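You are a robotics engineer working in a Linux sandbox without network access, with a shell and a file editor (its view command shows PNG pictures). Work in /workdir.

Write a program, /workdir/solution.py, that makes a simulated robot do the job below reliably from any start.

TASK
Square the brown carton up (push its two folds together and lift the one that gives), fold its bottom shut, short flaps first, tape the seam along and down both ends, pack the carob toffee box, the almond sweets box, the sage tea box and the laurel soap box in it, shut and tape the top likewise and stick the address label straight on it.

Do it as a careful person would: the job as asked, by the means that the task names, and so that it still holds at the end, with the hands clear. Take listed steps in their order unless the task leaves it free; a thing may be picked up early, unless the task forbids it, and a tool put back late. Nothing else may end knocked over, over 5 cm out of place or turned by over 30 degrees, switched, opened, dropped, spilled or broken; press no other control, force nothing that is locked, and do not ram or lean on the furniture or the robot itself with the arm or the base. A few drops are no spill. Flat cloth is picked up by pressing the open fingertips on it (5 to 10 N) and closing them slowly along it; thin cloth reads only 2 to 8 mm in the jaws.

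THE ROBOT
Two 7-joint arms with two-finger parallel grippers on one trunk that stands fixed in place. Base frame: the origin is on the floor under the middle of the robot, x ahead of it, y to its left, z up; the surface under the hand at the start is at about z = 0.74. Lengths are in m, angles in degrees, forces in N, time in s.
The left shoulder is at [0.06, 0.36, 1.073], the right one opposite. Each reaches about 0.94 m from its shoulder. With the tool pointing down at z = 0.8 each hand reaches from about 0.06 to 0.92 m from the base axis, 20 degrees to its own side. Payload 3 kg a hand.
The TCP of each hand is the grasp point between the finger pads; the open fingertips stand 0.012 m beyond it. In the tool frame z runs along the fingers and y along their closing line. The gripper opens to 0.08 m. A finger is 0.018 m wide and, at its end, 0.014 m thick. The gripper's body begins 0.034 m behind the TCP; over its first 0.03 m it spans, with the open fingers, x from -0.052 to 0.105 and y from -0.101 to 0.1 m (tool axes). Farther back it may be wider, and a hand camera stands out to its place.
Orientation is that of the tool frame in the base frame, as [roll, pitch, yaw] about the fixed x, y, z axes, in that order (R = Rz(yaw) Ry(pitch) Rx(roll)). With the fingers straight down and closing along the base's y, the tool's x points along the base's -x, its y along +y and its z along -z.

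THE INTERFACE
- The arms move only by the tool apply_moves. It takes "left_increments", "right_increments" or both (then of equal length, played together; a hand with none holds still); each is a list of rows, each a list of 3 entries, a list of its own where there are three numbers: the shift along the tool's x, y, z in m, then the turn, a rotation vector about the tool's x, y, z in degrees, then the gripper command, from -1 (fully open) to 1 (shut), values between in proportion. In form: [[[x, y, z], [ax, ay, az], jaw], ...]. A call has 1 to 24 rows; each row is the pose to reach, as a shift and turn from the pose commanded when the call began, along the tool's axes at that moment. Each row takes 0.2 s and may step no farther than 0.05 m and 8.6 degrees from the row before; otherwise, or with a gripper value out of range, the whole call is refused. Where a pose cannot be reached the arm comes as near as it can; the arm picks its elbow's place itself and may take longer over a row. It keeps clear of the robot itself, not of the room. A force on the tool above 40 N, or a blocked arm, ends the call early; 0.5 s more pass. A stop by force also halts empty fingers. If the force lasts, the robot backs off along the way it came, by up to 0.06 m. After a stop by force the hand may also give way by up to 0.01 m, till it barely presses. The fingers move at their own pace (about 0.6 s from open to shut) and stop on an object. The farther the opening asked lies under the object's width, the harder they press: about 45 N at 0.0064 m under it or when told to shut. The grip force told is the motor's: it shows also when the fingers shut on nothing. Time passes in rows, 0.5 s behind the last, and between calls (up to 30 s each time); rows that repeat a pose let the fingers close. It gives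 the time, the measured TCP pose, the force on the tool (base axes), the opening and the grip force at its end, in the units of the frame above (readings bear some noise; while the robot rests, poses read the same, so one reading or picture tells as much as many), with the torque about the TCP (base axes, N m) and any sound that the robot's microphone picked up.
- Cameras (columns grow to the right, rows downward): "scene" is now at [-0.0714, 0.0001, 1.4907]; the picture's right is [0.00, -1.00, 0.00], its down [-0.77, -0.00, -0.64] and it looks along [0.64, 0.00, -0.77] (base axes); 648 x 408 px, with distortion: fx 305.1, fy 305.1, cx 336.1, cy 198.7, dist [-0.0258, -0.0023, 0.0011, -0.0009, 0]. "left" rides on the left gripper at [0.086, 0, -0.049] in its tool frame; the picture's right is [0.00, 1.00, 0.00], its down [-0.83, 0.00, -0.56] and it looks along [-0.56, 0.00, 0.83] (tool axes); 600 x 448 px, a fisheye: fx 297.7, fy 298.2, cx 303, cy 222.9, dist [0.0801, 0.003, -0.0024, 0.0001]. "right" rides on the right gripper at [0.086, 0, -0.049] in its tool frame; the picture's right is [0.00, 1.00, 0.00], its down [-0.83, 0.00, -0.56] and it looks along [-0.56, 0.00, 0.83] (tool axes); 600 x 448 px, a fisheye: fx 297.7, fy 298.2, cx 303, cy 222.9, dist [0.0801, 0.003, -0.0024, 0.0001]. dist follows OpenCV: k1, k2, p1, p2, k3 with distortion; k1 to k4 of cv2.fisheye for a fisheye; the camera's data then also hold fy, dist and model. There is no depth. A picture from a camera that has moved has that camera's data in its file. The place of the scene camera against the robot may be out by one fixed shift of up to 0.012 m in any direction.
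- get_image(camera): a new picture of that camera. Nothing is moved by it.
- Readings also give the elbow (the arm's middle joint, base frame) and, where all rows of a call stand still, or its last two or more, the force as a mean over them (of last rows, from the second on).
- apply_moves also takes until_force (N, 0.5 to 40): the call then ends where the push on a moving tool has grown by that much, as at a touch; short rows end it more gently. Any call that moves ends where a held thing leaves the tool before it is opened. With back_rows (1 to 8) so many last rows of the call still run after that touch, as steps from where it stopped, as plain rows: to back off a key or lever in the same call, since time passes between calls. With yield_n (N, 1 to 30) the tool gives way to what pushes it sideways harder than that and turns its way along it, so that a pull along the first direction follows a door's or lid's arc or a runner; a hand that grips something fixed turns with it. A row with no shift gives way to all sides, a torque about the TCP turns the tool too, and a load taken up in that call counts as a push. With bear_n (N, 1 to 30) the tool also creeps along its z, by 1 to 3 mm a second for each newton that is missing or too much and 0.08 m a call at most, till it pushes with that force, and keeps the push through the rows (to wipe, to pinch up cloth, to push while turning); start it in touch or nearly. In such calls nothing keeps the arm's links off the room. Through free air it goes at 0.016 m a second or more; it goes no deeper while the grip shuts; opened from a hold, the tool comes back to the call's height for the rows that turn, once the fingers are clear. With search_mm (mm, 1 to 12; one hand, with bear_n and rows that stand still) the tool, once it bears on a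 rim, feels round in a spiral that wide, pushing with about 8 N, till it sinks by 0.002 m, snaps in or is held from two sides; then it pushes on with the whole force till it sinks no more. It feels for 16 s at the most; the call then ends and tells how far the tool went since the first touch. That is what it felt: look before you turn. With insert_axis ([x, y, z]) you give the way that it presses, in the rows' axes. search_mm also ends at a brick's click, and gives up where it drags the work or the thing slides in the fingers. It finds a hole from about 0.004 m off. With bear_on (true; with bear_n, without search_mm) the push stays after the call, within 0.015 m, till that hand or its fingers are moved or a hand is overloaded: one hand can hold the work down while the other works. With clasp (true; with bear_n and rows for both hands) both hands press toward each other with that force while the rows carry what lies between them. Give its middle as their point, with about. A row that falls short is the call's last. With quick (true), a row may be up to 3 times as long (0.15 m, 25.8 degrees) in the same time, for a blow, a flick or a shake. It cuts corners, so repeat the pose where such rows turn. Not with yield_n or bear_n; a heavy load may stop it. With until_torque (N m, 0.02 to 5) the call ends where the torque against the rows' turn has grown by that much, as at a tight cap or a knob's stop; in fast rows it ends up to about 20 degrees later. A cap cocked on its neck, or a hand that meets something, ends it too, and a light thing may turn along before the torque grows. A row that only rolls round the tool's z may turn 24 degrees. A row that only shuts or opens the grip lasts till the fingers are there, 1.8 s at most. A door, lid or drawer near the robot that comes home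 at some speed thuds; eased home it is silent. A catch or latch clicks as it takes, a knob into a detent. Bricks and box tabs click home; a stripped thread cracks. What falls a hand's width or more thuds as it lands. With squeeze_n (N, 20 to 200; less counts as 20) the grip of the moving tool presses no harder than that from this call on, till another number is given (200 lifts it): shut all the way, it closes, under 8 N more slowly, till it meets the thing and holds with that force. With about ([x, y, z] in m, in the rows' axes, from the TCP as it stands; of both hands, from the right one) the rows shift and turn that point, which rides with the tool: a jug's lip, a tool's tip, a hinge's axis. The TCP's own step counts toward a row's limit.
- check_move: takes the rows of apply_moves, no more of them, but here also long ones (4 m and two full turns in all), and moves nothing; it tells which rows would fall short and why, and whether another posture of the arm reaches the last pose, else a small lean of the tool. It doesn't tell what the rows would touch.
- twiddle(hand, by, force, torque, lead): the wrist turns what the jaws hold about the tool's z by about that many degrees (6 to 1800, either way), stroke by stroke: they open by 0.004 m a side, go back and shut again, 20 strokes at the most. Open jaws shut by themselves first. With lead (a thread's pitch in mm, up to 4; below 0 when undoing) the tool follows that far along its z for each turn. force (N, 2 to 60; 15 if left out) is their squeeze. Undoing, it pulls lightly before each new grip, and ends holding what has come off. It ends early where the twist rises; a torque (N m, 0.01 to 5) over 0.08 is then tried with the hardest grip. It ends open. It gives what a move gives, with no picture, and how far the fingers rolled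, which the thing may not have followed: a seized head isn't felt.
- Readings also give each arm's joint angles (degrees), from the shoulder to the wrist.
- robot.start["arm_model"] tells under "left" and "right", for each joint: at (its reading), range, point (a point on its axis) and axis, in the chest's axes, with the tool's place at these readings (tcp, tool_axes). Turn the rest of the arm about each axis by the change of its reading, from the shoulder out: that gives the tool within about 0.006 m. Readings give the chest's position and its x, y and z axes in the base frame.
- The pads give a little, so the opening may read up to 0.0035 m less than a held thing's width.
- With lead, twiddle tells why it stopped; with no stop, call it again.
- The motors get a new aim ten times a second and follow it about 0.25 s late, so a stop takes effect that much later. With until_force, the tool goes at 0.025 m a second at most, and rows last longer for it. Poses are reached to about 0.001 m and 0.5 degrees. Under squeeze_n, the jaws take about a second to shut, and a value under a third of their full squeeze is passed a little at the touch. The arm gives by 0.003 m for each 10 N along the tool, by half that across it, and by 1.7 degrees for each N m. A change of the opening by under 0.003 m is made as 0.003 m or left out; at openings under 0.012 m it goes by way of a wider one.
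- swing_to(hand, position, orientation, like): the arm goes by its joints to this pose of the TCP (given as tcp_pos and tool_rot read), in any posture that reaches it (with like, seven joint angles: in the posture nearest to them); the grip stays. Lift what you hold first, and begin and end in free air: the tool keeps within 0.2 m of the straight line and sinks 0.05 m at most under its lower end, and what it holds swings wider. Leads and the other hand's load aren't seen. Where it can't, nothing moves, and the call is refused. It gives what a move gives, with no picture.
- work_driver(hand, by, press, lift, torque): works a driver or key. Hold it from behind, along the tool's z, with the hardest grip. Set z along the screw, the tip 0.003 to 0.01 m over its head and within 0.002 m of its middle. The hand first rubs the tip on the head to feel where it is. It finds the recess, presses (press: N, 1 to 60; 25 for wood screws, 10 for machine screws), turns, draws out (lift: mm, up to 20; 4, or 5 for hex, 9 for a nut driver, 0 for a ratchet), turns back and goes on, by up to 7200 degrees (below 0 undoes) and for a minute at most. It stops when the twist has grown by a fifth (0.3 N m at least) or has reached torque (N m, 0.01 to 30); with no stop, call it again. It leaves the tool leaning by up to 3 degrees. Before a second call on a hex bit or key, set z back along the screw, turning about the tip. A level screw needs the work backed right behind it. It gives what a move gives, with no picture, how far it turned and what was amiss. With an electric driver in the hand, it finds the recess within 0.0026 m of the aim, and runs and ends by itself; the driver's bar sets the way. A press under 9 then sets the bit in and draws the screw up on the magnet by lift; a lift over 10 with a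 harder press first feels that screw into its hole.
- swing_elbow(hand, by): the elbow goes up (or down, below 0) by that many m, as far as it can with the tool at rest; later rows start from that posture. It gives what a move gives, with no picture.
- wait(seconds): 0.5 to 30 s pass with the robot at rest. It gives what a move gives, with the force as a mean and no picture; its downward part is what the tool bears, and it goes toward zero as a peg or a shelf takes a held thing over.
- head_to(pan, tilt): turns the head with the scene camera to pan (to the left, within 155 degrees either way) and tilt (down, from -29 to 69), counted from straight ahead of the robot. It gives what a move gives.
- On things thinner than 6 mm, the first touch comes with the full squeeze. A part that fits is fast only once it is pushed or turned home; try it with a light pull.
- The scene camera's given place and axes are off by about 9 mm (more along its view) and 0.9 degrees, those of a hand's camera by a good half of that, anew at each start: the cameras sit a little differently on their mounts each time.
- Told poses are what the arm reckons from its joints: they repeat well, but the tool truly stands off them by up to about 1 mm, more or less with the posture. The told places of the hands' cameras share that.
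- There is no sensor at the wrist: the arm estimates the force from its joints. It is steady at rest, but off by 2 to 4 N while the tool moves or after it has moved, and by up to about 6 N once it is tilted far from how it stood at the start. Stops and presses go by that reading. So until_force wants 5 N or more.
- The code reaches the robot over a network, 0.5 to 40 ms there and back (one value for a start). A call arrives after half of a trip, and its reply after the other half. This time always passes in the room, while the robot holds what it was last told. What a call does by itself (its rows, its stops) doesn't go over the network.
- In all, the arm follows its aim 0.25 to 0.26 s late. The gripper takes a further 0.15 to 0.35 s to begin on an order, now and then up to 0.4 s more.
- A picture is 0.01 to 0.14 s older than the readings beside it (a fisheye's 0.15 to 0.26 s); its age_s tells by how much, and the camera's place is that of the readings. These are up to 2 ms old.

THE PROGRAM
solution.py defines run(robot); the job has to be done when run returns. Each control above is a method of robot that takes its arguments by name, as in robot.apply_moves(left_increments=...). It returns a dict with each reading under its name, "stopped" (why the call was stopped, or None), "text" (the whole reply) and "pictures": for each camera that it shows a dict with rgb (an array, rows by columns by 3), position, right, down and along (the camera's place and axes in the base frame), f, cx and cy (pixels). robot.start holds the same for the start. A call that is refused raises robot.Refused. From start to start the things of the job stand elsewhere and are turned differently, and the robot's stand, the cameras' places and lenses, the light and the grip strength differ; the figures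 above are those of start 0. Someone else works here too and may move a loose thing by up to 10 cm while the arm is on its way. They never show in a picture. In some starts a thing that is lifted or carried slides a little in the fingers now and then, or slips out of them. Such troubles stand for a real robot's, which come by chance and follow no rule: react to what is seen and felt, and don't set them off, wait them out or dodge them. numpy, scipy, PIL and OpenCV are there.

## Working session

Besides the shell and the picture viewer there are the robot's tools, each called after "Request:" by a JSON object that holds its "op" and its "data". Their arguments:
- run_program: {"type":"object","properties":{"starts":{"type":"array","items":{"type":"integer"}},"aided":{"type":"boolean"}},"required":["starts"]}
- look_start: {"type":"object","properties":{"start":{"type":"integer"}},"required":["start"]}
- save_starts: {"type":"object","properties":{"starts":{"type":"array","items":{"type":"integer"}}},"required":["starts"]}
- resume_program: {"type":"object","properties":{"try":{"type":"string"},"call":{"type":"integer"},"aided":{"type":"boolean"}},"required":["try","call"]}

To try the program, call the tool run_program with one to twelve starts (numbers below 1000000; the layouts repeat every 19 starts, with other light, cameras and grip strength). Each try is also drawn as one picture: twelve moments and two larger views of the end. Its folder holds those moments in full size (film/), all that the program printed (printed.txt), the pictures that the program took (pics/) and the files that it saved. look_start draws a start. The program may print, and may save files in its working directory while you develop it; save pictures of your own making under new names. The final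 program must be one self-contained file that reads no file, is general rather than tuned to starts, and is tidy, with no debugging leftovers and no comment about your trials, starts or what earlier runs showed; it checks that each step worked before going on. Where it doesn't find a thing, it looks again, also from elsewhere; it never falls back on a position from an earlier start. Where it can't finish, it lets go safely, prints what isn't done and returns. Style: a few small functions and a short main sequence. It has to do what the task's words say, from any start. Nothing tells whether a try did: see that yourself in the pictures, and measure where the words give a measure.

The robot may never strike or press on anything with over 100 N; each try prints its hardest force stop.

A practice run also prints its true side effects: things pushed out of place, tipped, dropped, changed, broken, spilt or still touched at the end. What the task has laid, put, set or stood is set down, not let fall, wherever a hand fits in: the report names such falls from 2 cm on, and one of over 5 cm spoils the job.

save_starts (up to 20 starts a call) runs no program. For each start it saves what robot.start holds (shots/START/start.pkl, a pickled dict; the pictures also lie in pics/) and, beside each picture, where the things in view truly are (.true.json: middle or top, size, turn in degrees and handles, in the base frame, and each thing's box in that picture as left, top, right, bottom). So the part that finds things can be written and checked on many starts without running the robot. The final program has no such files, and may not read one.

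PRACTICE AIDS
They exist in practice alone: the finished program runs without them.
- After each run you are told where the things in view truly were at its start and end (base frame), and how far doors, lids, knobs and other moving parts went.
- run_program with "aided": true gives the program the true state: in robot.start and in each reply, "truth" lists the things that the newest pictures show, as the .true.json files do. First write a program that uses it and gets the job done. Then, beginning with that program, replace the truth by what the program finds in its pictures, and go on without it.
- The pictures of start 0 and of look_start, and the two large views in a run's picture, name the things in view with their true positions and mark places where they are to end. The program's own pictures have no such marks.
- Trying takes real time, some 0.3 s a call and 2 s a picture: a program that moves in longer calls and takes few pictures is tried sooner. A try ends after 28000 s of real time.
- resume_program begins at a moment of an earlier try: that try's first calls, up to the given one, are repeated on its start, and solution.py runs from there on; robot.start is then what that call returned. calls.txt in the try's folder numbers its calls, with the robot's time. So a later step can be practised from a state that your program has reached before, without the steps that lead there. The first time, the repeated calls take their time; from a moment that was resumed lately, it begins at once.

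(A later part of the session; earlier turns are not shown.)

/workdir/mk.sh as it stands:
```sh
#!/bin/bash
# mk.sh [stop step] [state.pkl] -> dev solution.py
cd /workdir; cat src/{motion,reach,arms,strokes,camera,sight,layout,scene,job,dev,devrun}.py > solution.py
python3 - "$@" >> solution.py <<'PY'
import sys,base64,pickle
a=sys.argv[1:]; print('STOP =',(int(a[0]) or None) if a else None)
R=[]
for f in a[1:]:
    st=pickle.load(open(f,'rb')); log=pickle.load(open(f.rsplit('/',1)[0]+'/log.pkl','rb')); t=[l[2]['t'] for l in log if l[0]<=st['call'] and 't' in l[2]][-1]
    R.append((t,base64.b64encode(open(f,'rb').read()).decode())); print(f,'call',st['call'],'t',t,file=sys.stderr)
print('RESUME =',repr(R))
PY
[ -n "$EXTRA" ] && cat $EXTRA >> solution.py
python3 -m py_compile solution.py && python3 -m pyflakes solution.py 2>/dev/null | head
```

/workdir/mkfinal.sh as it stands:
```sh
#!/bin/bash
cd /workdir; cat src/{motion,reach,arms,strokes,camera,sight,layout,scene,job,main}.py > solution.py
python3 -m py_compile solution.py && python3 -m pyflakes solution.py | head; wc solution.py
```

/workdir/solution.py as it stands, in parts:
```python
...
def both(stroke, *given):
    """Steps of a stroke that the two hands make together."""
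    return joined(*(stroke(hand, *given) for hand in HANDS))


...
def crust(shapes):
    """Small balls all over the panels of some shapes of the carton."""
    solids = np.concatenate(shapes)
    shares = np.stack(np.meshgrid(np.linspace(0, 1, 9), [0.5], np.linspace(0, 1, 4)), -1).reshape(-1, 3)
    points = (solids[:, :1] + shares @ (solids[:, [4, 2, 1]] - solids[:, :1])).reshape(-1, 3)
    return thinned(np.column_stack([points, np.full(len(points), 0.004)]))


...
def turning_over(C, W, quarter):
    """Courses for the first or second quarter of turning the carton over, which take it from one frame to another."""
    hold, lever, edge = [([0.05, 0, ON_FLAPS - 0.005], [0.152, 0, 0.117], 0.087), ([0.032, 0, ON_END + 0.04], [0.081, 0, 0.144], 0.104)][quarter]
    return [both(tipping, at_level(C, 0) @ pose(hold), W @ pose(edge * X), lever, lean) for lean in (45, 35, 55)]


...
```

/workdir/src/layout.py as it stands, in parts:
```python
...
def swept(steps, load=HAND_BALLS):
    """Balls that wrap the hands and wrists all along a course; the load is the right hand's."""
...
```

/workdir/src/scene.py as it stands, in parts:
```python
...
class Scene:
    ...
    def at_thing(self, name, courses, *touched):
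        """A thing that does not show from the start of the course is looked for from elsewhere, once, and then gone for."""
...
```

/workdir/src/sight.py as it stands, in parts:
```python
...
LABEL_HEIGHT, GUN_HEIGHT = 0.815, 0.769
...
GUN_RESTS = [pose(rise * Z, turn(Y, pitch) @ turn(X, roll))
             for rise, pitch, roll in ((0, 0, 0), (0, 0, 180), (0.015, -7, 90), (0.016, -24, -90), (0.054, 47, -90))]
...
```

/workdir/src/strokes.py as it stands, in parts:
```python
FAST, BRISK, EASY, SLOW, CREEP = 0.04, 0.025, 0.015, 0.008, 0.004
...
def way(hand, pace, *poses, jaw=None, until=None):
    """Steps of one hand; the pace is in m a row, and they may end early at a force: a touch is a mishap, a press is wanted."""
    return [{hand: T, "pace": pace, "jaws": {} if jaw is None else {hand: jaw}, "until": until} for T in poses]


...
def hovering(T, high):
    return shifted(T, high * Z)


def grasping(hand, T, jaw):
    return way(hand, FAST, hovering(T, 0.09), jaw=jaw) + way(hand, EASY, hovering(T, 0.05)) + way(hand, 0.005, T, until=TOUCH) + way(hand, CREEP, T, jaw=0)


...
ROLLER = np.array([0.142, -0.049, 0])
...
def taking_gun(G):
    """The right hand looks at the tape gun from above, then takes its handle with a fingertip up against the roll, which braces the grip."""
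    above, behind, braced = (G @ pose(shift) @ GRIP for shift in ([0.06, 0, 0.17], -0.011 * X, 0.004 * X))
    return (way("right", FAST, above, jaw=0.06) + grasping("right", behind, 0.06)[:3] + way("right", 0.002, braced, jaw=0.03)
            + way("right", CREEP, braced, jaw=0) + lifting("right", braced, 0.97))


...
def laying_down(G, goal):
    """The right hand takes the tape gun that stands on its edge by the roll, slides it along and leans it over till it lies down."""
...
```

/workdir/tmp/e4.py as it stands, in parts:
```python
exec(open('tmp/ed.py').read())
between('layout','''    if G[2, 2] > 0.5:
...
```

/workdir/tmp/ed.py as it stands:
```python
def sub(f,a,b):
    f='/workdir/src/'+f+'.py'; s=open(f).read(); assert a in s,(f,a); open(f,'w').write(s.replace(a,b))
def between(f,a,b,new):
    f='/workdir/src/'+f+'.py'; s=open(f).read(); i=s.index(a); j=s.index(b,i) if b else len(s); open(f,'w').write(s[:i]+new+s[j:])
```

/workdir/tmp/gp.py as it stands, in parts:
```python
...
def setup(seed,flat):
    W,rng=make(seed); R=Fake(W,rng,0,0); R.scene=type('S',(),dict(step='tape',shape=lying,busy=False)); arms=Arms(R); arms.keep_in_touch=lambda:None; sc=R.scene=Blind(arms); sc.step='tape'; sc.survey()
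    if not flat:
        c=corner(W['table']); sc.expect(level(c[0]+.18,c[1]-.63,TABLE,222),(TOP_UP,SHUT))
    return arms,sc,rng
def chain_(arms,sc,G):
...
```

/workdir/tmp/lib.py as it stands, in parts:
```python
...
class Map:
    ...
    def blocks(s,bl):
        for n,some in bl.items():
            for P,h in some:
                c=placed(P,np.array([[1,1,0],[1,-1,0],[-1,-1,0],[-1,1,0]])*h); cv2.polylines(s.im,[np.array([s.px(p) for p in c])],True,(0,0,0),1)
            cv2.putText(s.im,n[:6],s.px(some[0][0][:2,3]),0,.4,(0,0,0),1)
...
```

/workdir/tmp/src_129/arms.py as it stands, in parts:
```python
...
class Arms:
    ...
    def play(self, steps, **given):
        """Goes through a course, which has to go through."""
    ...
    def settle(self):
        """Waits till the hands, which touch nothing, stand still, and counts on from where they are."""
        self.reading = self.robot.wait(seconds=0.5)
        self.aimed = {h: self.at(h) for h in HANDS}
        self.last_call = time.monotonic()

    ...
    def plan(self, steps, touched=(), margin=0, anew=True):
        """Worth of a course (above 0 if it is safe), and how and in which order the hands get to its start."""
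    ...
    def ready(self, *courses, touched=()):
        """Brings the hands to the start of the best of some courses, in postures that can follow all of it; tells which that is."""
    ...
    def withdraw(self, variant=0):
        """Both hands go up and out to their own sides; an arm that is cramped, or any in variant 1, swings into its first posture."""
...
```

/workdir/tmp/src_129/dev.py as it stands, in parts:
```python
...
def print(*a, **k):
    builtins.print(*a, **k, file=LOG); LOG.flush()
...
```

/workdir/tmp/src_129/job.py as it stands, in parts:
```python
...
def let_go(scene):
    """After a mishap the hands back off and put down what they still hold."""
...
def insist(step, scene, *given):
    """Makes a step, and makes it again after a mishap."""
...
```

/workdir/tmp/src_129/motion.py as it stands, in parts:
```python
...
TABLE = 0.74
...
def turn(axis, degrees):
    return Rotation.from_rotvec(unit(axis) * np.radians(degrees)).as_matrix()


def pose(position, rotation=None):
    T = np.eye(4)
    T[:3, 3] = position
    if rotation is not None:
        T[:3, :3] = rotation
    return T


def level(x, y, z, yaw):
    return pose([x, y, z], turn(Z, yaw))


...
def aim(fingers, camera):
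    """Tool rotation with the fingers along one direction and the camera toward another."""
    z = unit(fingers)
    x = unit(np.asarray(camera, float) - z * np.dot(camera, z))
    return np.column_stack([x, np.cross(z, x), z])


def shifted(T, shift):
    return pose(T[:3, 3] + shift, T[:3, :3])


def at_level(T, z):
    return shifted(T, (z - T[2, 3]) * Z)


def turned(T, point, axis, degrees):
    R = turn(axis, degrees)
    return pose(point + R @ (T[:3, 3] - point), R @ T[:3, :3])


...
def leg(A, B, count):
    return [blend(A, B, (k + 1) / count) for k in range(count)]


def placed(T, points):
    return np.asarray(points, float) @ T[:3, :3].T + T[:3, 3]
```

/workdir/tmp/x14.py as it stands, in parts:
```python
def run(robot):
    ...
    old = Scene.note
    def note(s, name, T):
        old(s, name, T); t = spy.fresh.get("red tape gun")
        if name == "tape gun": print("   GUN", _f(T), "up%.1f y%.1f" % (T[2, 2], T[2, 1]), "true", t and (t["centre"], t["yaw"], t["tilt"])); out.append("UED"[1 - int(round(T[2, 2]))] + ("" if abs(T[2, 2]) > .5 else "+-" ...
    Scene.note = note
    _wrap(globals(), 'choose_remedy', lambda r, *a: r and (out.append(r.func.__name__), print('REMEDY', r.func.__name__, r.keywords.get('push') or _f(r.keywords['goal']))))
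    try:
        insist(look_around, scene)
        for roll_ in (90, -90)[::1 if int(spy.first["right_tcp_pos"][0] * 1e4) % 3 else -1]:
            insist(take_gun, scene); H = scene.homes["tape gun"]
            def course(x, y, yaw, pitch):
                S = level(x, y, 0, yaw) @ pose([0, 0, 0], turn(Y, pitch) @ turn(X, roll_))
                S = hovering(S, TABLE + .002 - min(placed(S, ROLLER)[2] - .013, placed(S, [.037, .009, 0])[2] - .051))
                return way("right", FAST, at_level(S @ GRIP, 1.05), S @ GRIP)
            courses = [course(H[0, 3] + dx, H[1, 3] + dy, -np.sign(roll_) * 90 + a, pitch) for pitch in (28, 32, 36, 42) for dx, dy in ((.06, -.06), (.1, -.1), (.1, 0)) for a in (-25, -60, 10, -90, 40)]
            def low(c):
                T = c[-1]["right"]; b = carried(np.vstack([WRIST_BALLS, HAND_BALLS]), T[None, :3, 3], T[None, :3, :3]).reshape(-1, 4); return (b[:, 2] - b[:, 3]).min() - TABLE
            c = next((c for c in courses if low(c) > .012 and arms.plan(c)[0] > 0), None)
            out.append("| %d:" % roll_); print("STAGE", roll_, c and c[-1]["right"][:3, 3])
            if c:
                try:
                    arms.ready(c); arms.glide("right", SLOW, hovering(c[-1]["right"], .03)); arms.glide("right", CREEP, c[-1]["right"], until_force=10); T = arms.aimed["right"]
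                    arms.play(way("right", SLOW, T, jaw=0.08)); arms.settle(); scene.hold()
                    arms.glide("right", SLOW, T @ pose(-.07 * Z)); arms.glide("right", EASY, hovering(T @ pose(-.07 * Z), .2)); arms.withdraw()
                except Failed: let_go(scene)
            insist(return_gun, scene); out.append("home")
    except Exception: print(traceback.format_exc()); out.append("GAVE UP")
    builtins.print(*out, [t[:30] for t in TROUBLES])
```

```bash
cd /workdir && export OMP_NUM_THREADS=1 && cat > tmp/stage.py <<'E'

def staging(G, x, y, yaw, roll_, last):
    grip = lambda swivel, along=-0.13: pose([along, -0.017, 0], turn(Y, -swivel) @ aim(-Z, X))
    def S(pitch):
        T = level(x, y, 0, yaw) @ pose([0, 0, 0], turn(Y, pitch) @ turn(X, roll_)) @ pose(-ROLLER)
        return hovering(T, TABLE + .014) @ grip(78)
    taken = hovering(G @ grip(0, -0.121), -0.004); end = S(last); d = turn(Z, yaw)
    off = shifted(turned(end, placed(end, .012 * Z) - .04 * Z, d[:, 1], 62 - last), -.045 * d[:, 0] + .01 * Z) if roll_ > 0 else end @ pose(-.06 * Z)
    return (way("right", FAST, hovering(taken, .2), jaw=.06) + grasping("right", taken, .06) + way("right", SLOW, at_level(taken, 1.07))
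            + way("right", EASY, *leg(at_level(taken, 1.07), at_level(S(88), 1.07), 3)) + way("right", .006, *(S(p) for p in np.linspace(88, last, 7)))
            + way("right", SLOW, end, jaw=.075) + way("right", SLOW, off) + way("right", EASY, hovering(off, .15)))
def pick(arms, G, roll_):
    for last in ((15, 20, 28) if roll_ > 0 else (48,)):
        for x, y, yaw in ((.6, -.5, 70), (.64, -.55, 45), (.55, -.48, 95), (.68, -.62, 20), (.5, -.48, 120)):
            c = staging(G, x, y, yaw, roll_, last)
            if arms.plan(c, ["tape gun"])[0] > 0: return c, (x, y, yaw, last)
    return None, None
E
python3 - <<'E'
s=open('/workdir/tmp/x14.py').read()
i=s.index("        for roll_ in (90, -90)"); j=s.index("            insist(return_gun, scene); out.append")
s=s[:i]+'''        for roll_ in (90, -90):
            scene.at_thing("tape gun", lambda: [taking_gun(scene.places["tape gun"])]); G = scene.places["tape gun"]; scene.homes.setdefault("tape gun", G)
            c, what = pick(arms, G, roll_); out.append("| %d:" % roll_); print("STAGE", roll_, what)
            if c:
                try:
                    arms.ready(c, touched=["tape gun"]); arms.blocks.pop("tape gun"); arms.play(c, squeeze_n=20); arms.settle(); arms.withdraw()
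                except Failed: let_go(scene)
'''+s[j:]
open('/workdir/tmp/x15.py','w').write(open('/workdir/tmp/stage.py').read()+s)
E
cat > tmp/gp4.py <<'E'
exec(open('/workdir/tmp/gp.py').read().split("if A[0]=='0':\n    for seed,G")[0]); exec(open('/workdir/tmp/stage.py').read())
for k in (2,3,4):
    G=level(.5,-.5,GUN_HEIGHT,10)@GUN_RESTS[k]; st=laying_down(G,level(.5,-.6,GUN_HEIGHT,60)); b=swept(st); P(k,'low',(b[:,2]-b[:,3]).min()-TABLE,np.round([s['right'][2,3]-TABLE for s in st],3))
for seed in (18,2,4,7,9,5):
  arms,sc,_=setup(seed,True); H=sc.places['tape gun']
  P(seed,[pick(arms,H,r)[1] for r in (90,-90)],[chain_(arms,sc,level(.55,-.55,GUN_HEIGHT,a)@GUN_RESTS[k]) for k in (2,4) for a in (0,70,140,-100)],[int(arms.plan(way(h,FAST,pose([x,y,1.1],aim(-Z,c))))[0]>0) for h,x,y,c in LOOKOUTS])
E
python3 tmp/gp4.py 0; EXTRA=tmp/x15.py ./mk.sh 0
```

```text
2 low 0.041191681715103345 [0.3   0.19  0.141 0.091 0.091 0.096 0.1   0.103 0.106 0.108 0.102 0.089 0.089 0.128 0.188 0.3  ]
3 low 0.028335929521372538 [0.3   0.174 0.129 0.083 0.083 0.085 0.085 0.086 0.086 0.089 0.086 0.076 0.076 0.115 0.175 0.3  ]
4 low 0.028335929521372538 [0.3   0.141 0.107 0.073 0.073 0.078 0.08  0.083 0.086 0.089 0.086 0.076 0.076 0.115 0.175 0.3  ]
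18 [(0.6, -0.5, 70, 15), (0.6, -0.5, 70, 48)] [['laying_down0s'], ['laying_down0s'], ['laying_down0s'], ['laying_down0s'], ['laying_down1s'], ['laying_down1s'], ['laying_down1s'], ['laying_down1s']] [1, 1, 1, 1, 1, 1, 1, 1]
2 [(0.6, -0.5, 70, 15), (0.6, -0.5, 70, 48)] [['laying_down0s'], ['laying_down0s'], ['laying_down0s'], ['laying_down0s'], ['laying_down0s'], ['laying_down0s'], ['laying_down0s'], ['laying_down0s']] [1, 1, 1, 1, 1, 1, 1, 1]
4 [(0.6, -0.5, 70, 15), (0.6, -0.5, 70, 48)] [['laying_down0s'], ['laying_down0s'], ['laying_down0s'], ['laying_down1s'], ['laying_down0s'], ['laying_down0s'], ['laying_down0s'], ['laying_down0s']] [1, 1, 1, 1, 1, 1, 1, 1]
7 [(0.6, -0.5, 70, 15), (0.6, -0.5, 70, 48)] [['laying_down0s'], ['laying_down0s'], ['laying_down0s'], ['laying_down0s'], ['laying_down0s'], ['laying_down0s'], ['laying_down0s'], ['laying_down0s']] [1, 1, 1, 1, 1, 1, 1, 1]
9 [(0.6, -0.5, 70, 15), (0.6, -0.5, 70, 48)] [['laying_down0s'], ['laying_down0s'], ['laying_down0s'], ['laying_down0s'], ['laying_down0s'], ['laying_down0s'], ['laying_down0s'], ['laying_down0s']] [1, 1, 1, 1, 1, 1, 1, 1]
5 [(0.6, -0.5, 70, 15), (0.6, -0.5, 70, 48)] [['laying_down0s'], ['laying_down0s'], ['laying_down0s'], ['laying_down0s'], ['laying_down1s'], ['laying_down1s'], ['laying_down1s'], ['laying_down1s']] [1, 1, 1, 1, 1, 1, 1, 1]
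```

Request:
{"op": "run_program", "data": {"starts": [151,9,4], "aided": true}}

```text
start 151: the program ran to its end; ended at 335 s after 189 calls; force stops 0; side effects: none; picture: runs/131_start151/film.png
truly, at the start (base frame, m): brown carton middle [0.532, -0.261, 0.742], turned -42.0 degrees; carob toffee box middle [0.454, -0.063, 0.756], turned -156.0 degrees; brown carton inside top [0.506, -0.29, 0.818], turned -42.0 degrees; almond sweets box middle [0.413, 0.045, 0.758], turned 173.0 degrees; sage tea box middle [0.566, -0.042, 0.76], turned -150.0 degrees; laurel soap box middle [0.522, 0.07, 0.755], turned -30.0 degrees; address label middle [0.695, 0.067, 0.815], turned -116.0 degrees; brown carton back bottom flap middle [0.587, -0.424, 0.751], turned to 0.0 degrees (shut 90.0, open 0.0); red tape gun middle [0.55, -0.567, 0.769], turned 8.0 degrees; brown carton front bottom flap middle [0.476, -0.323, 0.742], turned to 0.0 degrees (shut 90.0, open 0.0); label feeder middle [0.718, 0.055, 0.777], turned -116.0 degrees; brown carton left bottom flap middle [0.46, -0.303, 0.748], turned to 0.0 degrees (shut 90.0, open 0.0); brown carton back wall middle [0.643, -0.362, 0.751], turned to 178.0 degrees (shut 90.0, open 0.0); brown carton left wall middle [0.514, -0.244, 0.748], turned to 2.0 degrees (shut 90.0, open 0.0); brown carton back top flap middle [0.7, -0.3, 0.751], turned to 0.0 degrees (shut 90.0, open 0.0); brown carton left top flap middle [0.568, -0.185, 0.748], turned to 0.0 degrees (shut 90.0, open 0.0)
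truly, at the end (base frame, m): brown carton middle [0.529, -0.26, 0.742], turned -25.0 degrees; carob toffee box middle [0.454, -0.063, 0.756], turned -156.0 degrees; brown carton inside top [0.513, -0.296, 0.818], turned -25.0 degrees; almond sweets box middle [0.413, 0.045, 0.758], turned 173.0 degrees; sage tea box middle [0.566, -0.042, 0.76], turned -150.0 degrees; laurel soap box middle [0.522, 0.07, 0.755], turned -30.0 degrees; address label middle [0.695, 0.067, 0.815], turned -116.0 degrees; red tape gun middle [0.551, -0.567, 0.769], turned 9.0 degrees; brown carton back bottom flap middle [0.629, -0.4, 0.751], turned to 0.4 degrees (shut 90.0, open 0.0); brown carton right bottom flap middle [0.654, -0.407, 0.744], turned to -0.0 degrees (shut 90.0, open 0.0); brown carton front bottom flap middle [0.494, -0.336, 0.742], turned to 0.0 degrees (shut 90.0, open 0.0); brown carton left bottom flap middle [0.473, -0.321, 0.748], turned to 0.0 degrees (shut 90.0, open 0.0); brown carton back wall middle [0.665, -0.324, 0.751], turned to 178.0 degrees (shut 90.0, open 0.0); brown carton left wall middle [0.507, -0.249, 0.748], turned to 2.0 degrees (shut 90.0, open 0.0); brown carton back top flap middle [0.701, -0.248, 0.751], turned to 0.0 degrees (shut 90.0, open 0.0); brown carton front top flap middle [0.565, -0.184, 0.742], turned to 0.0 degrees (shut 90.0, open 0.0)
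truly, parts that move: brown carton back bottom flap turns from 90 (shut) to 0 (open) degrees: 0 at the start, 0 to 0.4 on the way, 0.4 at the end; brown carton front bottom flap turns from 90 (shut) to 0 (open) degrees: 0 at the start, 0 to 0 on the way, 0 at the end; brown carton left bottom flap turns from 90 (shut) to 0 (open) degrees: 0 at the start, 0 to 0 on the way, 0 at the end; brown carton back wall turns from 90 (shut) to 0 (open) degrees: 178 at the start, 178 to 178 on the way, 178 at the end; brown carton left wall turns from 90 (shut) to 0 (open) degrees: 2 at the start, 2 to 2 on the way, 2 at the end; brown carton back top flap turns from 90 (shut) to 0 (open) degrees: 0 at the start, 0 to 0 on the way, 0 at the end; brown carton left top flap turns from 90 (shut) to 0 (open) degrees: 0 at the start, 0 to 0 on the way, 0 at the end; brown carton front top flap turns from 90 (shut) to 0 (open) degrees: 0 at the start, 0 to 0 on the way, 0 at the end
U U U | 90: E+ E+ E+ laying_down U U U U home U | -90: E- E- E- laying_down U U U U home []

start 9: the program ran to its end; ended at 330 s after 188 calls; force stops 0; side effects: none; picture: runs/131_start9/film.png
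truly, at the start (base frame, m): brown carton middle [0.385, -0.112, 0.742], turned -72.0 degrees; carob toffee box middle [0.375, 0.104, 0.756], turned 130.0 degrees; brown carton inside top [0.348, -0.124, 0.818], turned -72.0 degrees; almond sweets box middle [0.346, 0.261, 0.758], turned -72.0 degrees; sage tea box middle [0.552, 0.095, 0.76], turned 80.0 degrees; laurel soap box middle [0.452, 0.247, 0.755], turned 108.0 degrees; address label middle [0.586, 0.231, 0.815], turned -101.0 degrees; leaflet middle [0.817, -0.207, 0.873], turned -88.0 degrees; label feeder middle [0.612, 0.226, 0.777], turned -101.0 degrees; brown carton back top flap middle [0.512, -0.227, 0.751], turned to 0.0 degrees (shut 90.0, open 0.0); red tape gun middle [0.498, -0.414, 0.769], turned 27.0 degrees; brown carton back wall middle [0.433, -0.254, 0.751], turned to 178.0 degrees (shut 90.0, open 0.0); brown carton front top flap middle [0.465, -0.085, 0.742], turned to 0.0 degrees (shut 90.0, open 0.0); brown carton left top flap middle [0.453, -0.063, 0.748], turned to 0.0 degrees (shut 90.0, open 0.0); brown carton left wall middle [0.377, -0.088, 0.748], turned to 2.0 degrees (shut 90.0, open 0.0); brown carton back bottom flap middle [0.353, -0.28, 0.751], turned to 0.0 degrees (shut 90.0, open 0.0)
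truly, at the end (base frame, m): brown carton middle [0.385, -0.112, 0.742], turned -72.0 degrees; carob toffee box middle [0.375, 0.104, 0.756], turned 130.0 degrees; brown carton inside top [0.348, -0.124, 0.818], turned -72.0 degrees; almond sweets box middle [0.346, 0.261, 0.758], turned -72.0 degrees; sage tea box middle [0.552, 0.095, 0.76], turned 80.0 degrees; laurel soap box middle [0.452, 0.247, 0.755], turned 108.0 degrees; address label middle [0.586, 0.231, 0.815], turned -101.0 degrees; red tape gun middle [0.501, -0.412, 0.769], turned 27.0 degrees; brown carton right wall middle [0.44, -0.278, 0.744], turned to 2.0 degrees (shut 90.0, open 0.0); brown carton right bottom flap middle [0.365, -0.303, 0.744], turned to -0.0 degrees (shut 90.0, open 0.0); brown carton back wall middle [0.433, -0.254, 0.751], turned to 178.0 degrees (shut 90.0, open 0.0); brown carton back bottom flap middle [0.353, -0.28, 0.751], turned to 0.0 degrees (shut 90.0, open 0.0); brown carton back top flap middle [0.512, -0.227, 0.751], turned to 0.0 degrees (shut 90.0, open 0.0); brown carton front bottom flap middle [0.306, -0.138, 0.742], turned to 0.0 degrees (shut 90.0, open 0.0); brown carton front top flap middle [0.465, -0.085, 0.742], turned to 0.0 degrees (shut 90.0, open 0.0); brown carton left wall middle [0.377, -0.088, 0.748], turned to 2.0 degrees (shut 90.0, open 0.0)
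truly, parts that move: brown carton back top flap turns from 90 (shut) to 0 (open) degrees: 0 at the start, 0 to 0 on the way, 0 at the end; brown carton back wall turns from 90 (shut) to 0 (open) degrees: 178 at the start, 178 to 178 on the way, 178 at the end; brown carton front top flap turns from 90 (shut) to 0 (open) degrees: 0 at the start, 0 to 0 on the way, 0 at the end; brown carton left top flap turns from 90 (shut) to 0 (open) degrees: 0 at the start, 0 to 0 on the way, 0 at the end; brown carton left wall turns from 90 (shut) to 0 (open) degrees: 2 at the start, 2 to 2 on the way, 2 at the end; brown carton back bottom flap turns from 90 (shut) to 0 (open) degrees: 0 at the start, 0 to 0 on the way, 0 at the end; brown carton left bottom flap turns from 90 (shut) to 0 (open) degrees: 0 at the start, 0 to 0 on the way, 0 at the end; brown carton front bottom flap turns from 90 (shut) to 0 (open) degrees: 0 at the start, 0 to 0 on the way, 0 at the end
U U U | 90: E+ E+ E+ laying_down U U U U home U | -90: E- E- E- laying_down U U U U home []

start 4: the program ran to its end; ended at 220 s after 135 calls; force stops 0; side effects: none; picture: runs/131_start4/film.png
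truly, at the start (base frame, m): brown carton middle [0.405, -0.125, 0.742], turned -90.0 degrees; carob toffee box middle [0.296, 0.278, 0.756], turned 166.0 degrees; brown carton inside top [0.365, -0.125, 0.818], turned -90.0 degrees; almond sweets box middle [0.301, 0.123, 0.758], turned -172.0 degrees; sage tea box middle [0.426, 0.055, 0.76], turned -107.0 degrees; laurel soap box middle [0.419, 0.171, 0.755], turned 22.0 degrees; address label middle [0.535, 0.13, 0.815], turned -90.0 degrees; brown carton back top flap middle [0.489, -0.275, 0.751], turned to 0.0 degrees (shut 90.0, open 0.0); brown carton front top flap middle [0.489, -0.125, 0.742], turned to 0.0 degrees (shut 90.0, open 0.0); brown carton back wall middle [0.405, -0.275, 0.751], turned to 178.0 degrees (shut 90.0, open 0.0); brown carton left top flap middle [0.485, -0.1, 0.748], turned to 0.0 degrees (shut 90.0, open 0.0); brown carton left wall middle [0.405, -0.1, 0.748], turned to 2.0 degrees (shut 90.0, open 0.0); leaflet middle [0.809, -0.2, 0.873], turned -90.0 degrees; brown carton back bottom flap middle [0.321, -0.275, 0.751], turned to 0.0 degrees (shut 90.0, open 0.0); label feeder middle [0.561, 0.13, 0.777], turned -90.0 degrees; brown carton front bottom flap middle [0.321, -0.125, 0.742], turned to 0.0 degrees (shut 90.0, open 0.0)
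truly, at the end (base frame, m): brown carton middle [0.405, -0.125, 0.742], turned -90.0 degrees; carob toffee box middle [0.296, 0.278, 0.756], turned 166.0 degrees; brown carton inside top [0.365, -0.125, 0.818], turned -90.0 degrees; almond sweets box middle [0.301, 0.123, 0.758], turned -172.0 degrees; sage tea box middle [0.426, 0.055, 0.76], turned -107.0 degrees; laurel soap box middle [0.419, 0.171, 0.755], turned 22.0 degrees; address label middle [0.535, 0.13, 0.815], turned -90.0 degrees; red tape gun middle [0.449, -0.505, 0.769], turned 11.0 degrees; brown carton right wall middle [0.405, -0.3, 0.744], turned to 2.0 degrees (shut 90.0, open 0.0); brown carton right top flap middle [0.485, -0.3, 0.744], turned to -0.0 degrees (shut 90.0, open 0.0); brown carton right bottom flap middle [0.325, -0.3, 0.744], turned to -0.0 degrees (shut 90.0, open 0.0); brown carton back wall middle [0.405, -0.275, 0.751], turned to 178.0 degrees (shut 90.0, open 0.0); brown carton back top flap middle [0.489, -0.275, 0.751], turned to 0.0 degrees (shut 90.0, open 0.0); brown carton back bottom flap middle [0.321, -0.275, 0.751], turned to 0.0 degrees (shut 90.0, open 0.0); brown carton front top flap middle [0.489, -0.125, 0.742], turned to 0.0 degrees (shut 90.0, open 0.0); brown carton front bottom flap middle [0.321, -0.125, 0.742], turned to 0.0 degrees (shut 90.0, open 0.0)
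truly, parts that move: brown carton back top flap turns from 90 (shut) to 0 (open) degrees: 0 at the start, 0 to 0 on the way, 0 at the end; brown carton front top flap turns from 90 (shut) to 0 (open) degrees: 0 at the start, 0 to 0 on the way, 0 at the end; brown carton back wall turns from 90 (shut) to 0 (open) degrees: 178 at the start, 178 to 178 on the way, 178 at the end; brown carton left top flap turns from 90 (shut) to 0 (open) degrees: 0 at the start, 0 to 0 on the way, 0 at the end; brown carton left wall turns from 90 (shut) to 0 (open) degrees: 2 at the start, 2 to 2 on the way, 2 at the end; brown carton back bottom flap turns from 90 (shut) to 0 (open) degrees: 0 at the start, 0 to 0 on the way, 0 at the end; brown carton front bottom flap turns from 90 (shut) to 0 (open) degrees: 0 at the start, 0 to 0 on the way, 0 at the end; brown carton left bottom flap turns from 90 (shut) to 0 (open) degrees: 0 at the start, 0 to 0 on the way, 0 at the end
U U U | 90: U home U | -90: E- E- E- laying_down U U U U home ['a move was stopped (fell short']
```

```bash
cd /workdir && export OMP_NUM_THREADS=1 && ./mkfinal.sh; python3 - <<'E'
import pickle
last=None
for n,name,o in pickle.load(open('runs/131_start151/log.pkl','rb')):
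    for t in o.get('truth',[]):
        if t['name']=='brown carton' and t['yaw']!=last: last=t['yaw']; print(n,name,o.get('t'),t['centre'],t['yaw'])
E
sed -n '/STAGE/,$p' runs/131_start151/log.txt | sed -E 's/ [a-z]{2}-?[0-9]+\.[0-9]//g' | grep -v "wait\|WITHDRAW\|note\|ready\|pic" | cut -c1-130 | head -42; grep -h "GUN\|REMEDY" runs/131_start9/log.txt | sed -n 4,20p; grep -h heard runs/131_start*/log.txt | sed -E 's/ [a-z]{2}-?[0-9]+\.[0-9]//g'
```

```text
  2163  14262 110338 solution.py
STAGE 90 (0.6, -0.5, 70, 15)
#55 64s apply R[0.586 -0.589 1.137] F[0.4 0.6 0.3] w60
#56 68s swing R[0.431 -0.605 1.137] F[0.3 0.7 0.9] w60 
#57 70s apply R[0.431 -0.605 0.965] F[-0.2 0.8 1.6] w60
  enter right True dq [-1  1  0  0  1 -1 -1] [  49  -57  -60  126  -46   91 -184]
#59 72s apply R[0.431 -0.605 0.854] F[0.3 -0.1 1.6] w60
#60 73s apply R[0.431 -0.604 0.814] F[0.2 0.5 2.8] w60
#61 76s apply R[0.431 -0.605 0.765] F[-0.6 0.2 1.5] w60
#62 78s apply R[0.431 -0.605 0.765] F[-0.7 0.1 1.8] w22
#63 84s apply R[0.430 -0.604 0.953] F[-1.0 0.4 -2.3] w22
#64 87s apply R[0.430 -0.605 1.070] F[0.4 0.0 -3.1] w22
#65 90s apply R[0.607 -0.479 1.070] F[-0.7 0.3 -3.1] w22
#66 96s apply R[0.576 -0.565 1.019] F[0.7 1.5 3.6] w22
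#67 101s apply R[0.535 -0.679 0.952] F[0.2 1.9 0.2] w22
#68 106s apply R[0.512 -0.739 0.856] F[1.3 2.5 0.0] w22
#69 107s apply R[0.513 -0.739 0.855] F[0.9 1.3 -0.1] w75
#70 110s apply R[0.509 -0.749 0.859] F[0.0 1.2 -0.9] w75
#71 113s apply R[0.509 -0.748 1.010] F[1.1 1.4 0.3] w75 
#73 115s apply L[0.479 0.510 1.161] F[-1.2 -0.9 -1.4] w80 
#74 118s apply R[0.480 -0.510 1.137] F[-0.3 -0.1 1.0] w75
   GUN (0.564,-0.634,67) y1.0 true ([0.565, -0.619, 0.786], 67.0, 90)
   GUN (0.564,-0.633,66) y1.0 true ([0.565, -0.619, 0.786], 67.0, 90)
#77 121s apply L[0.479 0.510 1.160] F[-2.2 -1.6 -0.6] w80
#78 122s apply R[0.480 -0.510 1.137] F[-0.4 0.3 0.8] w75
#79 127s apply R[0.483 -0.634 1.060] F[0.0 1.4 0.5] w75
   GUN (0.563,-0.625,67) y1.0 true ([0.565, -0.619, 0.786], 67.0, 90)
REMEDY laying_down (0.550,-0.750,175)
#82 130s apply R[0.483 -0.634 1.137] F[0.8 0.3 0.2] w80 
#83 132s swing R[0.563 -0.625 1.137] F[0.5 0.7 1.6] w80 
#84 134s apply R[0.562 -0.625 1.041] F[-0.9 -0.3 1.5] w80
  enter right True dq [ 0  2 -1  0  2 -1 -1] [ 75 -43 -81 104 -43  86 -66]
#87 135s apply R[0.562 -0.625 1.040] F[-0.1 0.1 1.4] w80
#88 138s apply R[0.572 -0.602 0.881] F[-0.3 -0.3 2.4] w80
#89 141s apply R[0.574 -0.597 0.831] F[-0.3 0.3 2.1] w80
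#90 143s apply R[0.574 -0.597 0.831] F[0.2 0.3 2.0] w50
#91 148s apply R[0.528 -0.661 0.844] F[1.0 1.9 -2.2] w50
#92 153s apply R[0.512 -0.762 0.829] F[0.9 1.4 -2.9] w50
#93 154s apply R[0.512 -0.762 0.829] F[0.6 1.0 0.3] w80
#94 156s apply R[0.508 -0.808 0.869] F[-0.8 1.3 0.5] w80
#95 159s apply R[0.550 -0.750 1.040] F[-0.4 -0.6 -0.3] w80 
   GUN (0.535,-0.758,177) y0.0 true ([0.537, -0.757, 0.769], 176.0, 0)
#98 166s apply R[0.455 -0.758 1.059] F[0.6 -0.6 1.5] w80 
   GUN (0.574,-0.631,67) up0.0 y1.0 true ([0.568, -0.619, 0.786], 68.0, 90)
   GUN (0.574,-0.633,67) up0.0 y1.0 true ([0.568, -0.619, 0.786], 68.0, 90)
   GUN (0.575,-0.631,68) up0.0 y1.0 true ([0.568, -0.619, 0.786], 68.0, 90)
REMEDY laying_down (0.550,-0.650,35)
   GUN (0.560,-0.636,37) up1.0 y0.0 true ([0.561, -0.635, 0.769], 37.0, 0)
   GUN (0.560,-0.636,37) up1.0 y0.0 true ([0.561, -0.635, 0.769], 37.0, 0)
   GUN (0.561,-0.637,37) up1.0 y0.0 true ([0.561, -0.635, 0.769], 37.0, 0)
   GUN (0.501,-0.415,28) up1.0 y0.0 true ([0.501, -0.413, 0.769], 27.0, 0)
   GUN (0.501,-0.415,28) up1.0 y0.0 true ([0.501, -0.413, 0.769], 27.0, 0)
   GUN (0.556,-0.631,74) up0.0 y-0.7 true ([0.544, -0.619, 0.827], 74.0, 90)
   GUN (0.556,-0.631,74) up0.0 y-0.7 true ([0.544, -0.619, 0.827], 74.0, 90)
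   GUN (0.554,-0.630,75) up0.0 y-0.7 true ([0.544, -0.619, 0.827], 74.0, 90)
REMEDY laying_down (0.550,-0.650,35)
   GUN (0.557,-0.681,45) up1.0 y0.0 true ([0.557, -0.679, 0.769], 44.0, 0)
   GUN (0.557,-0.680,45) up1.0 y0.0 true ([0.557, -0.679, 0.769], 44.0, 0)
   GUN (0.557,-0.681,45) up1.0 y0.0 true ([0.557, -0.679, 0.769], 44.0, 0)
   GUN (0.501,-0.414,28) up1.0 y0.0 true ([0.501, -0.412, 0.769], 27.0, 0)
python3.13: No module named pyflakes
Traceback (most recent call last):
  File "<stdin>", line 3, in <module>
FileNotFoundError: [Errno 2] No such file or directory: 'runs/131_start151/log.pkl'
```

View /workdir/runs/131_start151/film.png

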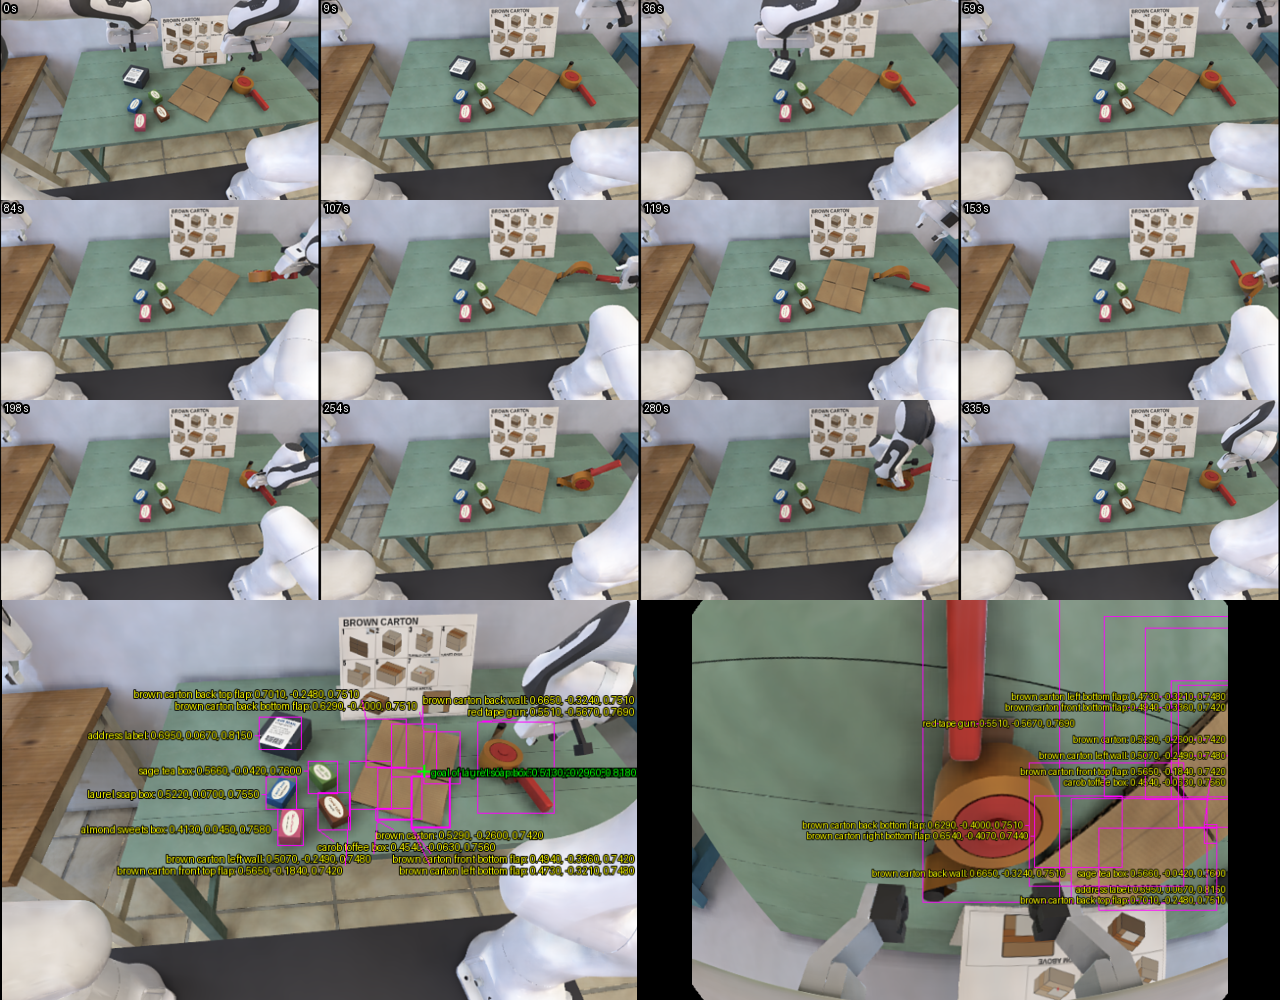

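```bash
cd /workdir && ./mkfinal.sh 2>/dev/null; python3 - <<'E'
import ast,re,builtins
s=open('solution.py').read(); t=ast.parse(s)
names=[n.name for n in ast.walk(t) if isinstance(n,(ast.FunctionDef,ast.ClassDef))]+[x.id for n in t.body if isinstance(n,ast.Assign) for tg in n.targets for x in ast.walk(tg) if isinstance(x,ast.Name)]+[a.asname or a.name for n in t.body if isinstance(n,(ast.Import,ast.ImportFrom)) for a in n.names]
print('unused',[n for n in set(names) if len(re.findall(r'\b'+n+r'\b',s))<2])
bound=set(names)|{n.id for n in ast.walk(t) if isinstance(n,ast.Name) and isinstance(n.ctx,ast.Store)}|{n.arg for n in ast.walk(t) if isinstance(n,ast.arg)}|set(dir(builtins))
print('unbound',{n.id for n in ast.walk(t) if isinstance(n,ast.Name)}-bound)
print([w for w in ('truth','open(','pickle','toppling') if w in s], max(map(len,s.split('\n'))))
E
tail -14 solution.py; cp solution.py tmp/final_132.py; rm -rf tmp/src_132; cp -r src tmp/src_132
```

```text
  2163  14262 110338 solution.py
unused ['run']
unbound {'refusal'}
[] 215
STEPS = [look_around, choose_places, lay_out, ready_boxes, square_up, splay, fold_short_flaps, fold_long_flaps, tape, return_gun,
         turn_over, splay, pack, recentre, fold_short_flaps, fold_long_flaps, tape, stow_gun, stick_label, inspect_label]


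def run(robot):
    scene = Scene(Arms(robot))
    to_do = list(STEPS)
    try:
        while to_do:
            insist(to_do[0], scene)
            to_do.pop(0)
    except GivenUp:
        print("Not done:", ", ".join(step.__name__.replace("_", " ") for step in to_do))
    finish(scene)
```

```bash
cd /workdir && grep -n "refusal" solution.py; awk 'length>160{print FILENAME": "FNR": "$0}' src/{motion,reach,arms,strokes,camera,sight,layout,scene,job,main}.py
```

```text
300:        except self.robot.Refused as refusal:
301:            return str(refusal)
src/strokes.py: 103:     arc = [(angle, 0.003, 0.006, 0), (45, 0.006, 0.005, 0), (65, 0.004, 0.001, 0), (78, 0.003, 0.001, 0), (85, 0.003, 0.003, 0.004), (92, 0.003, 0.004, 0.016), (98, 0.002, 0.0055, 0.04)]
src/strokes.py: 110:             + way("right", 0.007, *(straddling(F, a, 0, 0.003) for a in (120, 105, 90)), last, last @ pose(-0.02 * Z)) + way("right", FAST, last @ pose(-0.12 * Z)))
src/layout.py: 60:     return [turning_over(W, W, 0)[0], turning_over(W @ pose(-0.035 * X), W, 1)[0]] + [steps for C in rims for steps in (both(splaying, C), both(short_folding, C, 0.014), long_folding(C))] + [both(creasing, rims[0])]
src/layout.py: 145:         return min(room, room_for(zones[lean], W, fixed + [arms.links["right"].column])) - awkward - 4e-4 * abs(bearing(W[:, 0]) + 145 + 280 * (x - 0.46)) + 0.002 * lean
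src/layout.py: 159:     benches = [level(x, y, TABLE, 211 - 280 * (x - 0.46) + askew) for x in np.arange(0.32, 0.53, 0.02) for y in np.arange(-0.3, 0, 0.02) for askew in (-6, 0, 6, 12)]
src/layout.py: 210:     return low_down(np.vstack([moved(opening_zone(), at_level(route[-1], 0)), moved(closing_zone(), at_level(bench, 0)), crust(slide), *strokes, *flat_zone(route)[1:]]))
src/layout.py: 303:     goals = [level(x, y, GUN_HEIGHT, yaw) for x in np.arange(0.35, 0.76, 0.05) for y in np.arange(-0.8, -0.34, 0.05) for yaw in (-150, -120, 40, 65, 90, 120, 180)]
```

```bash
cd /workdir && python3 - <<'E'
exec(open('tmp/ed.py').read())
sub('strokes','(78, 0.003, 0.001, 0), (85,','(78, 0.003, 0.001, 0),\n           (85,')
sub('strokes','last @ pose(-0.02 * Z)) + way("right", FAST','last @ pose(-0.02 * Z))\n            + way("right", FAST')
sub('layout','    return [turning_over(W, W, 0)[0], turning_over(W @ pose(-0.035 * X), W, 1)[0]] + [steps','    return ([turning_over(W, W, 0)[0], turning_over(W @ pose(-0.035 * X), W, 1)[0]]\n            + [steps')
sub('layout','+ [both(creasing, rims[0])]','+ [both(creasing, rims[0])])')
sub('layout','+ askew) for x in np.arange(0.32','+ askew)\n               for x in np.arange(0.32')
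sub('layout','at_level(bench, 0)), crust(slide)','at_level(bench, 0)),\n                               crust(slide)')
sub('layout','np.arange(-0.8, -0.34, 0.05) for yaw','np.arange(-0.8, -0.34, 0.05)\n             for yaw')
E
./mkfinal.sh 2>/dev/null; python3 -c "
import ast; print(ast.dump(ast.parse(open('solution.py').read()))==ast.dump(ast.parse(open('tmp/final_132.py').read())))"; cp solution.py tmp/final_132.py; rm -rf tmp/src_132; cp -r src tmp/src_132
```

```text
  2169  14262 110434 solution.py
True
```

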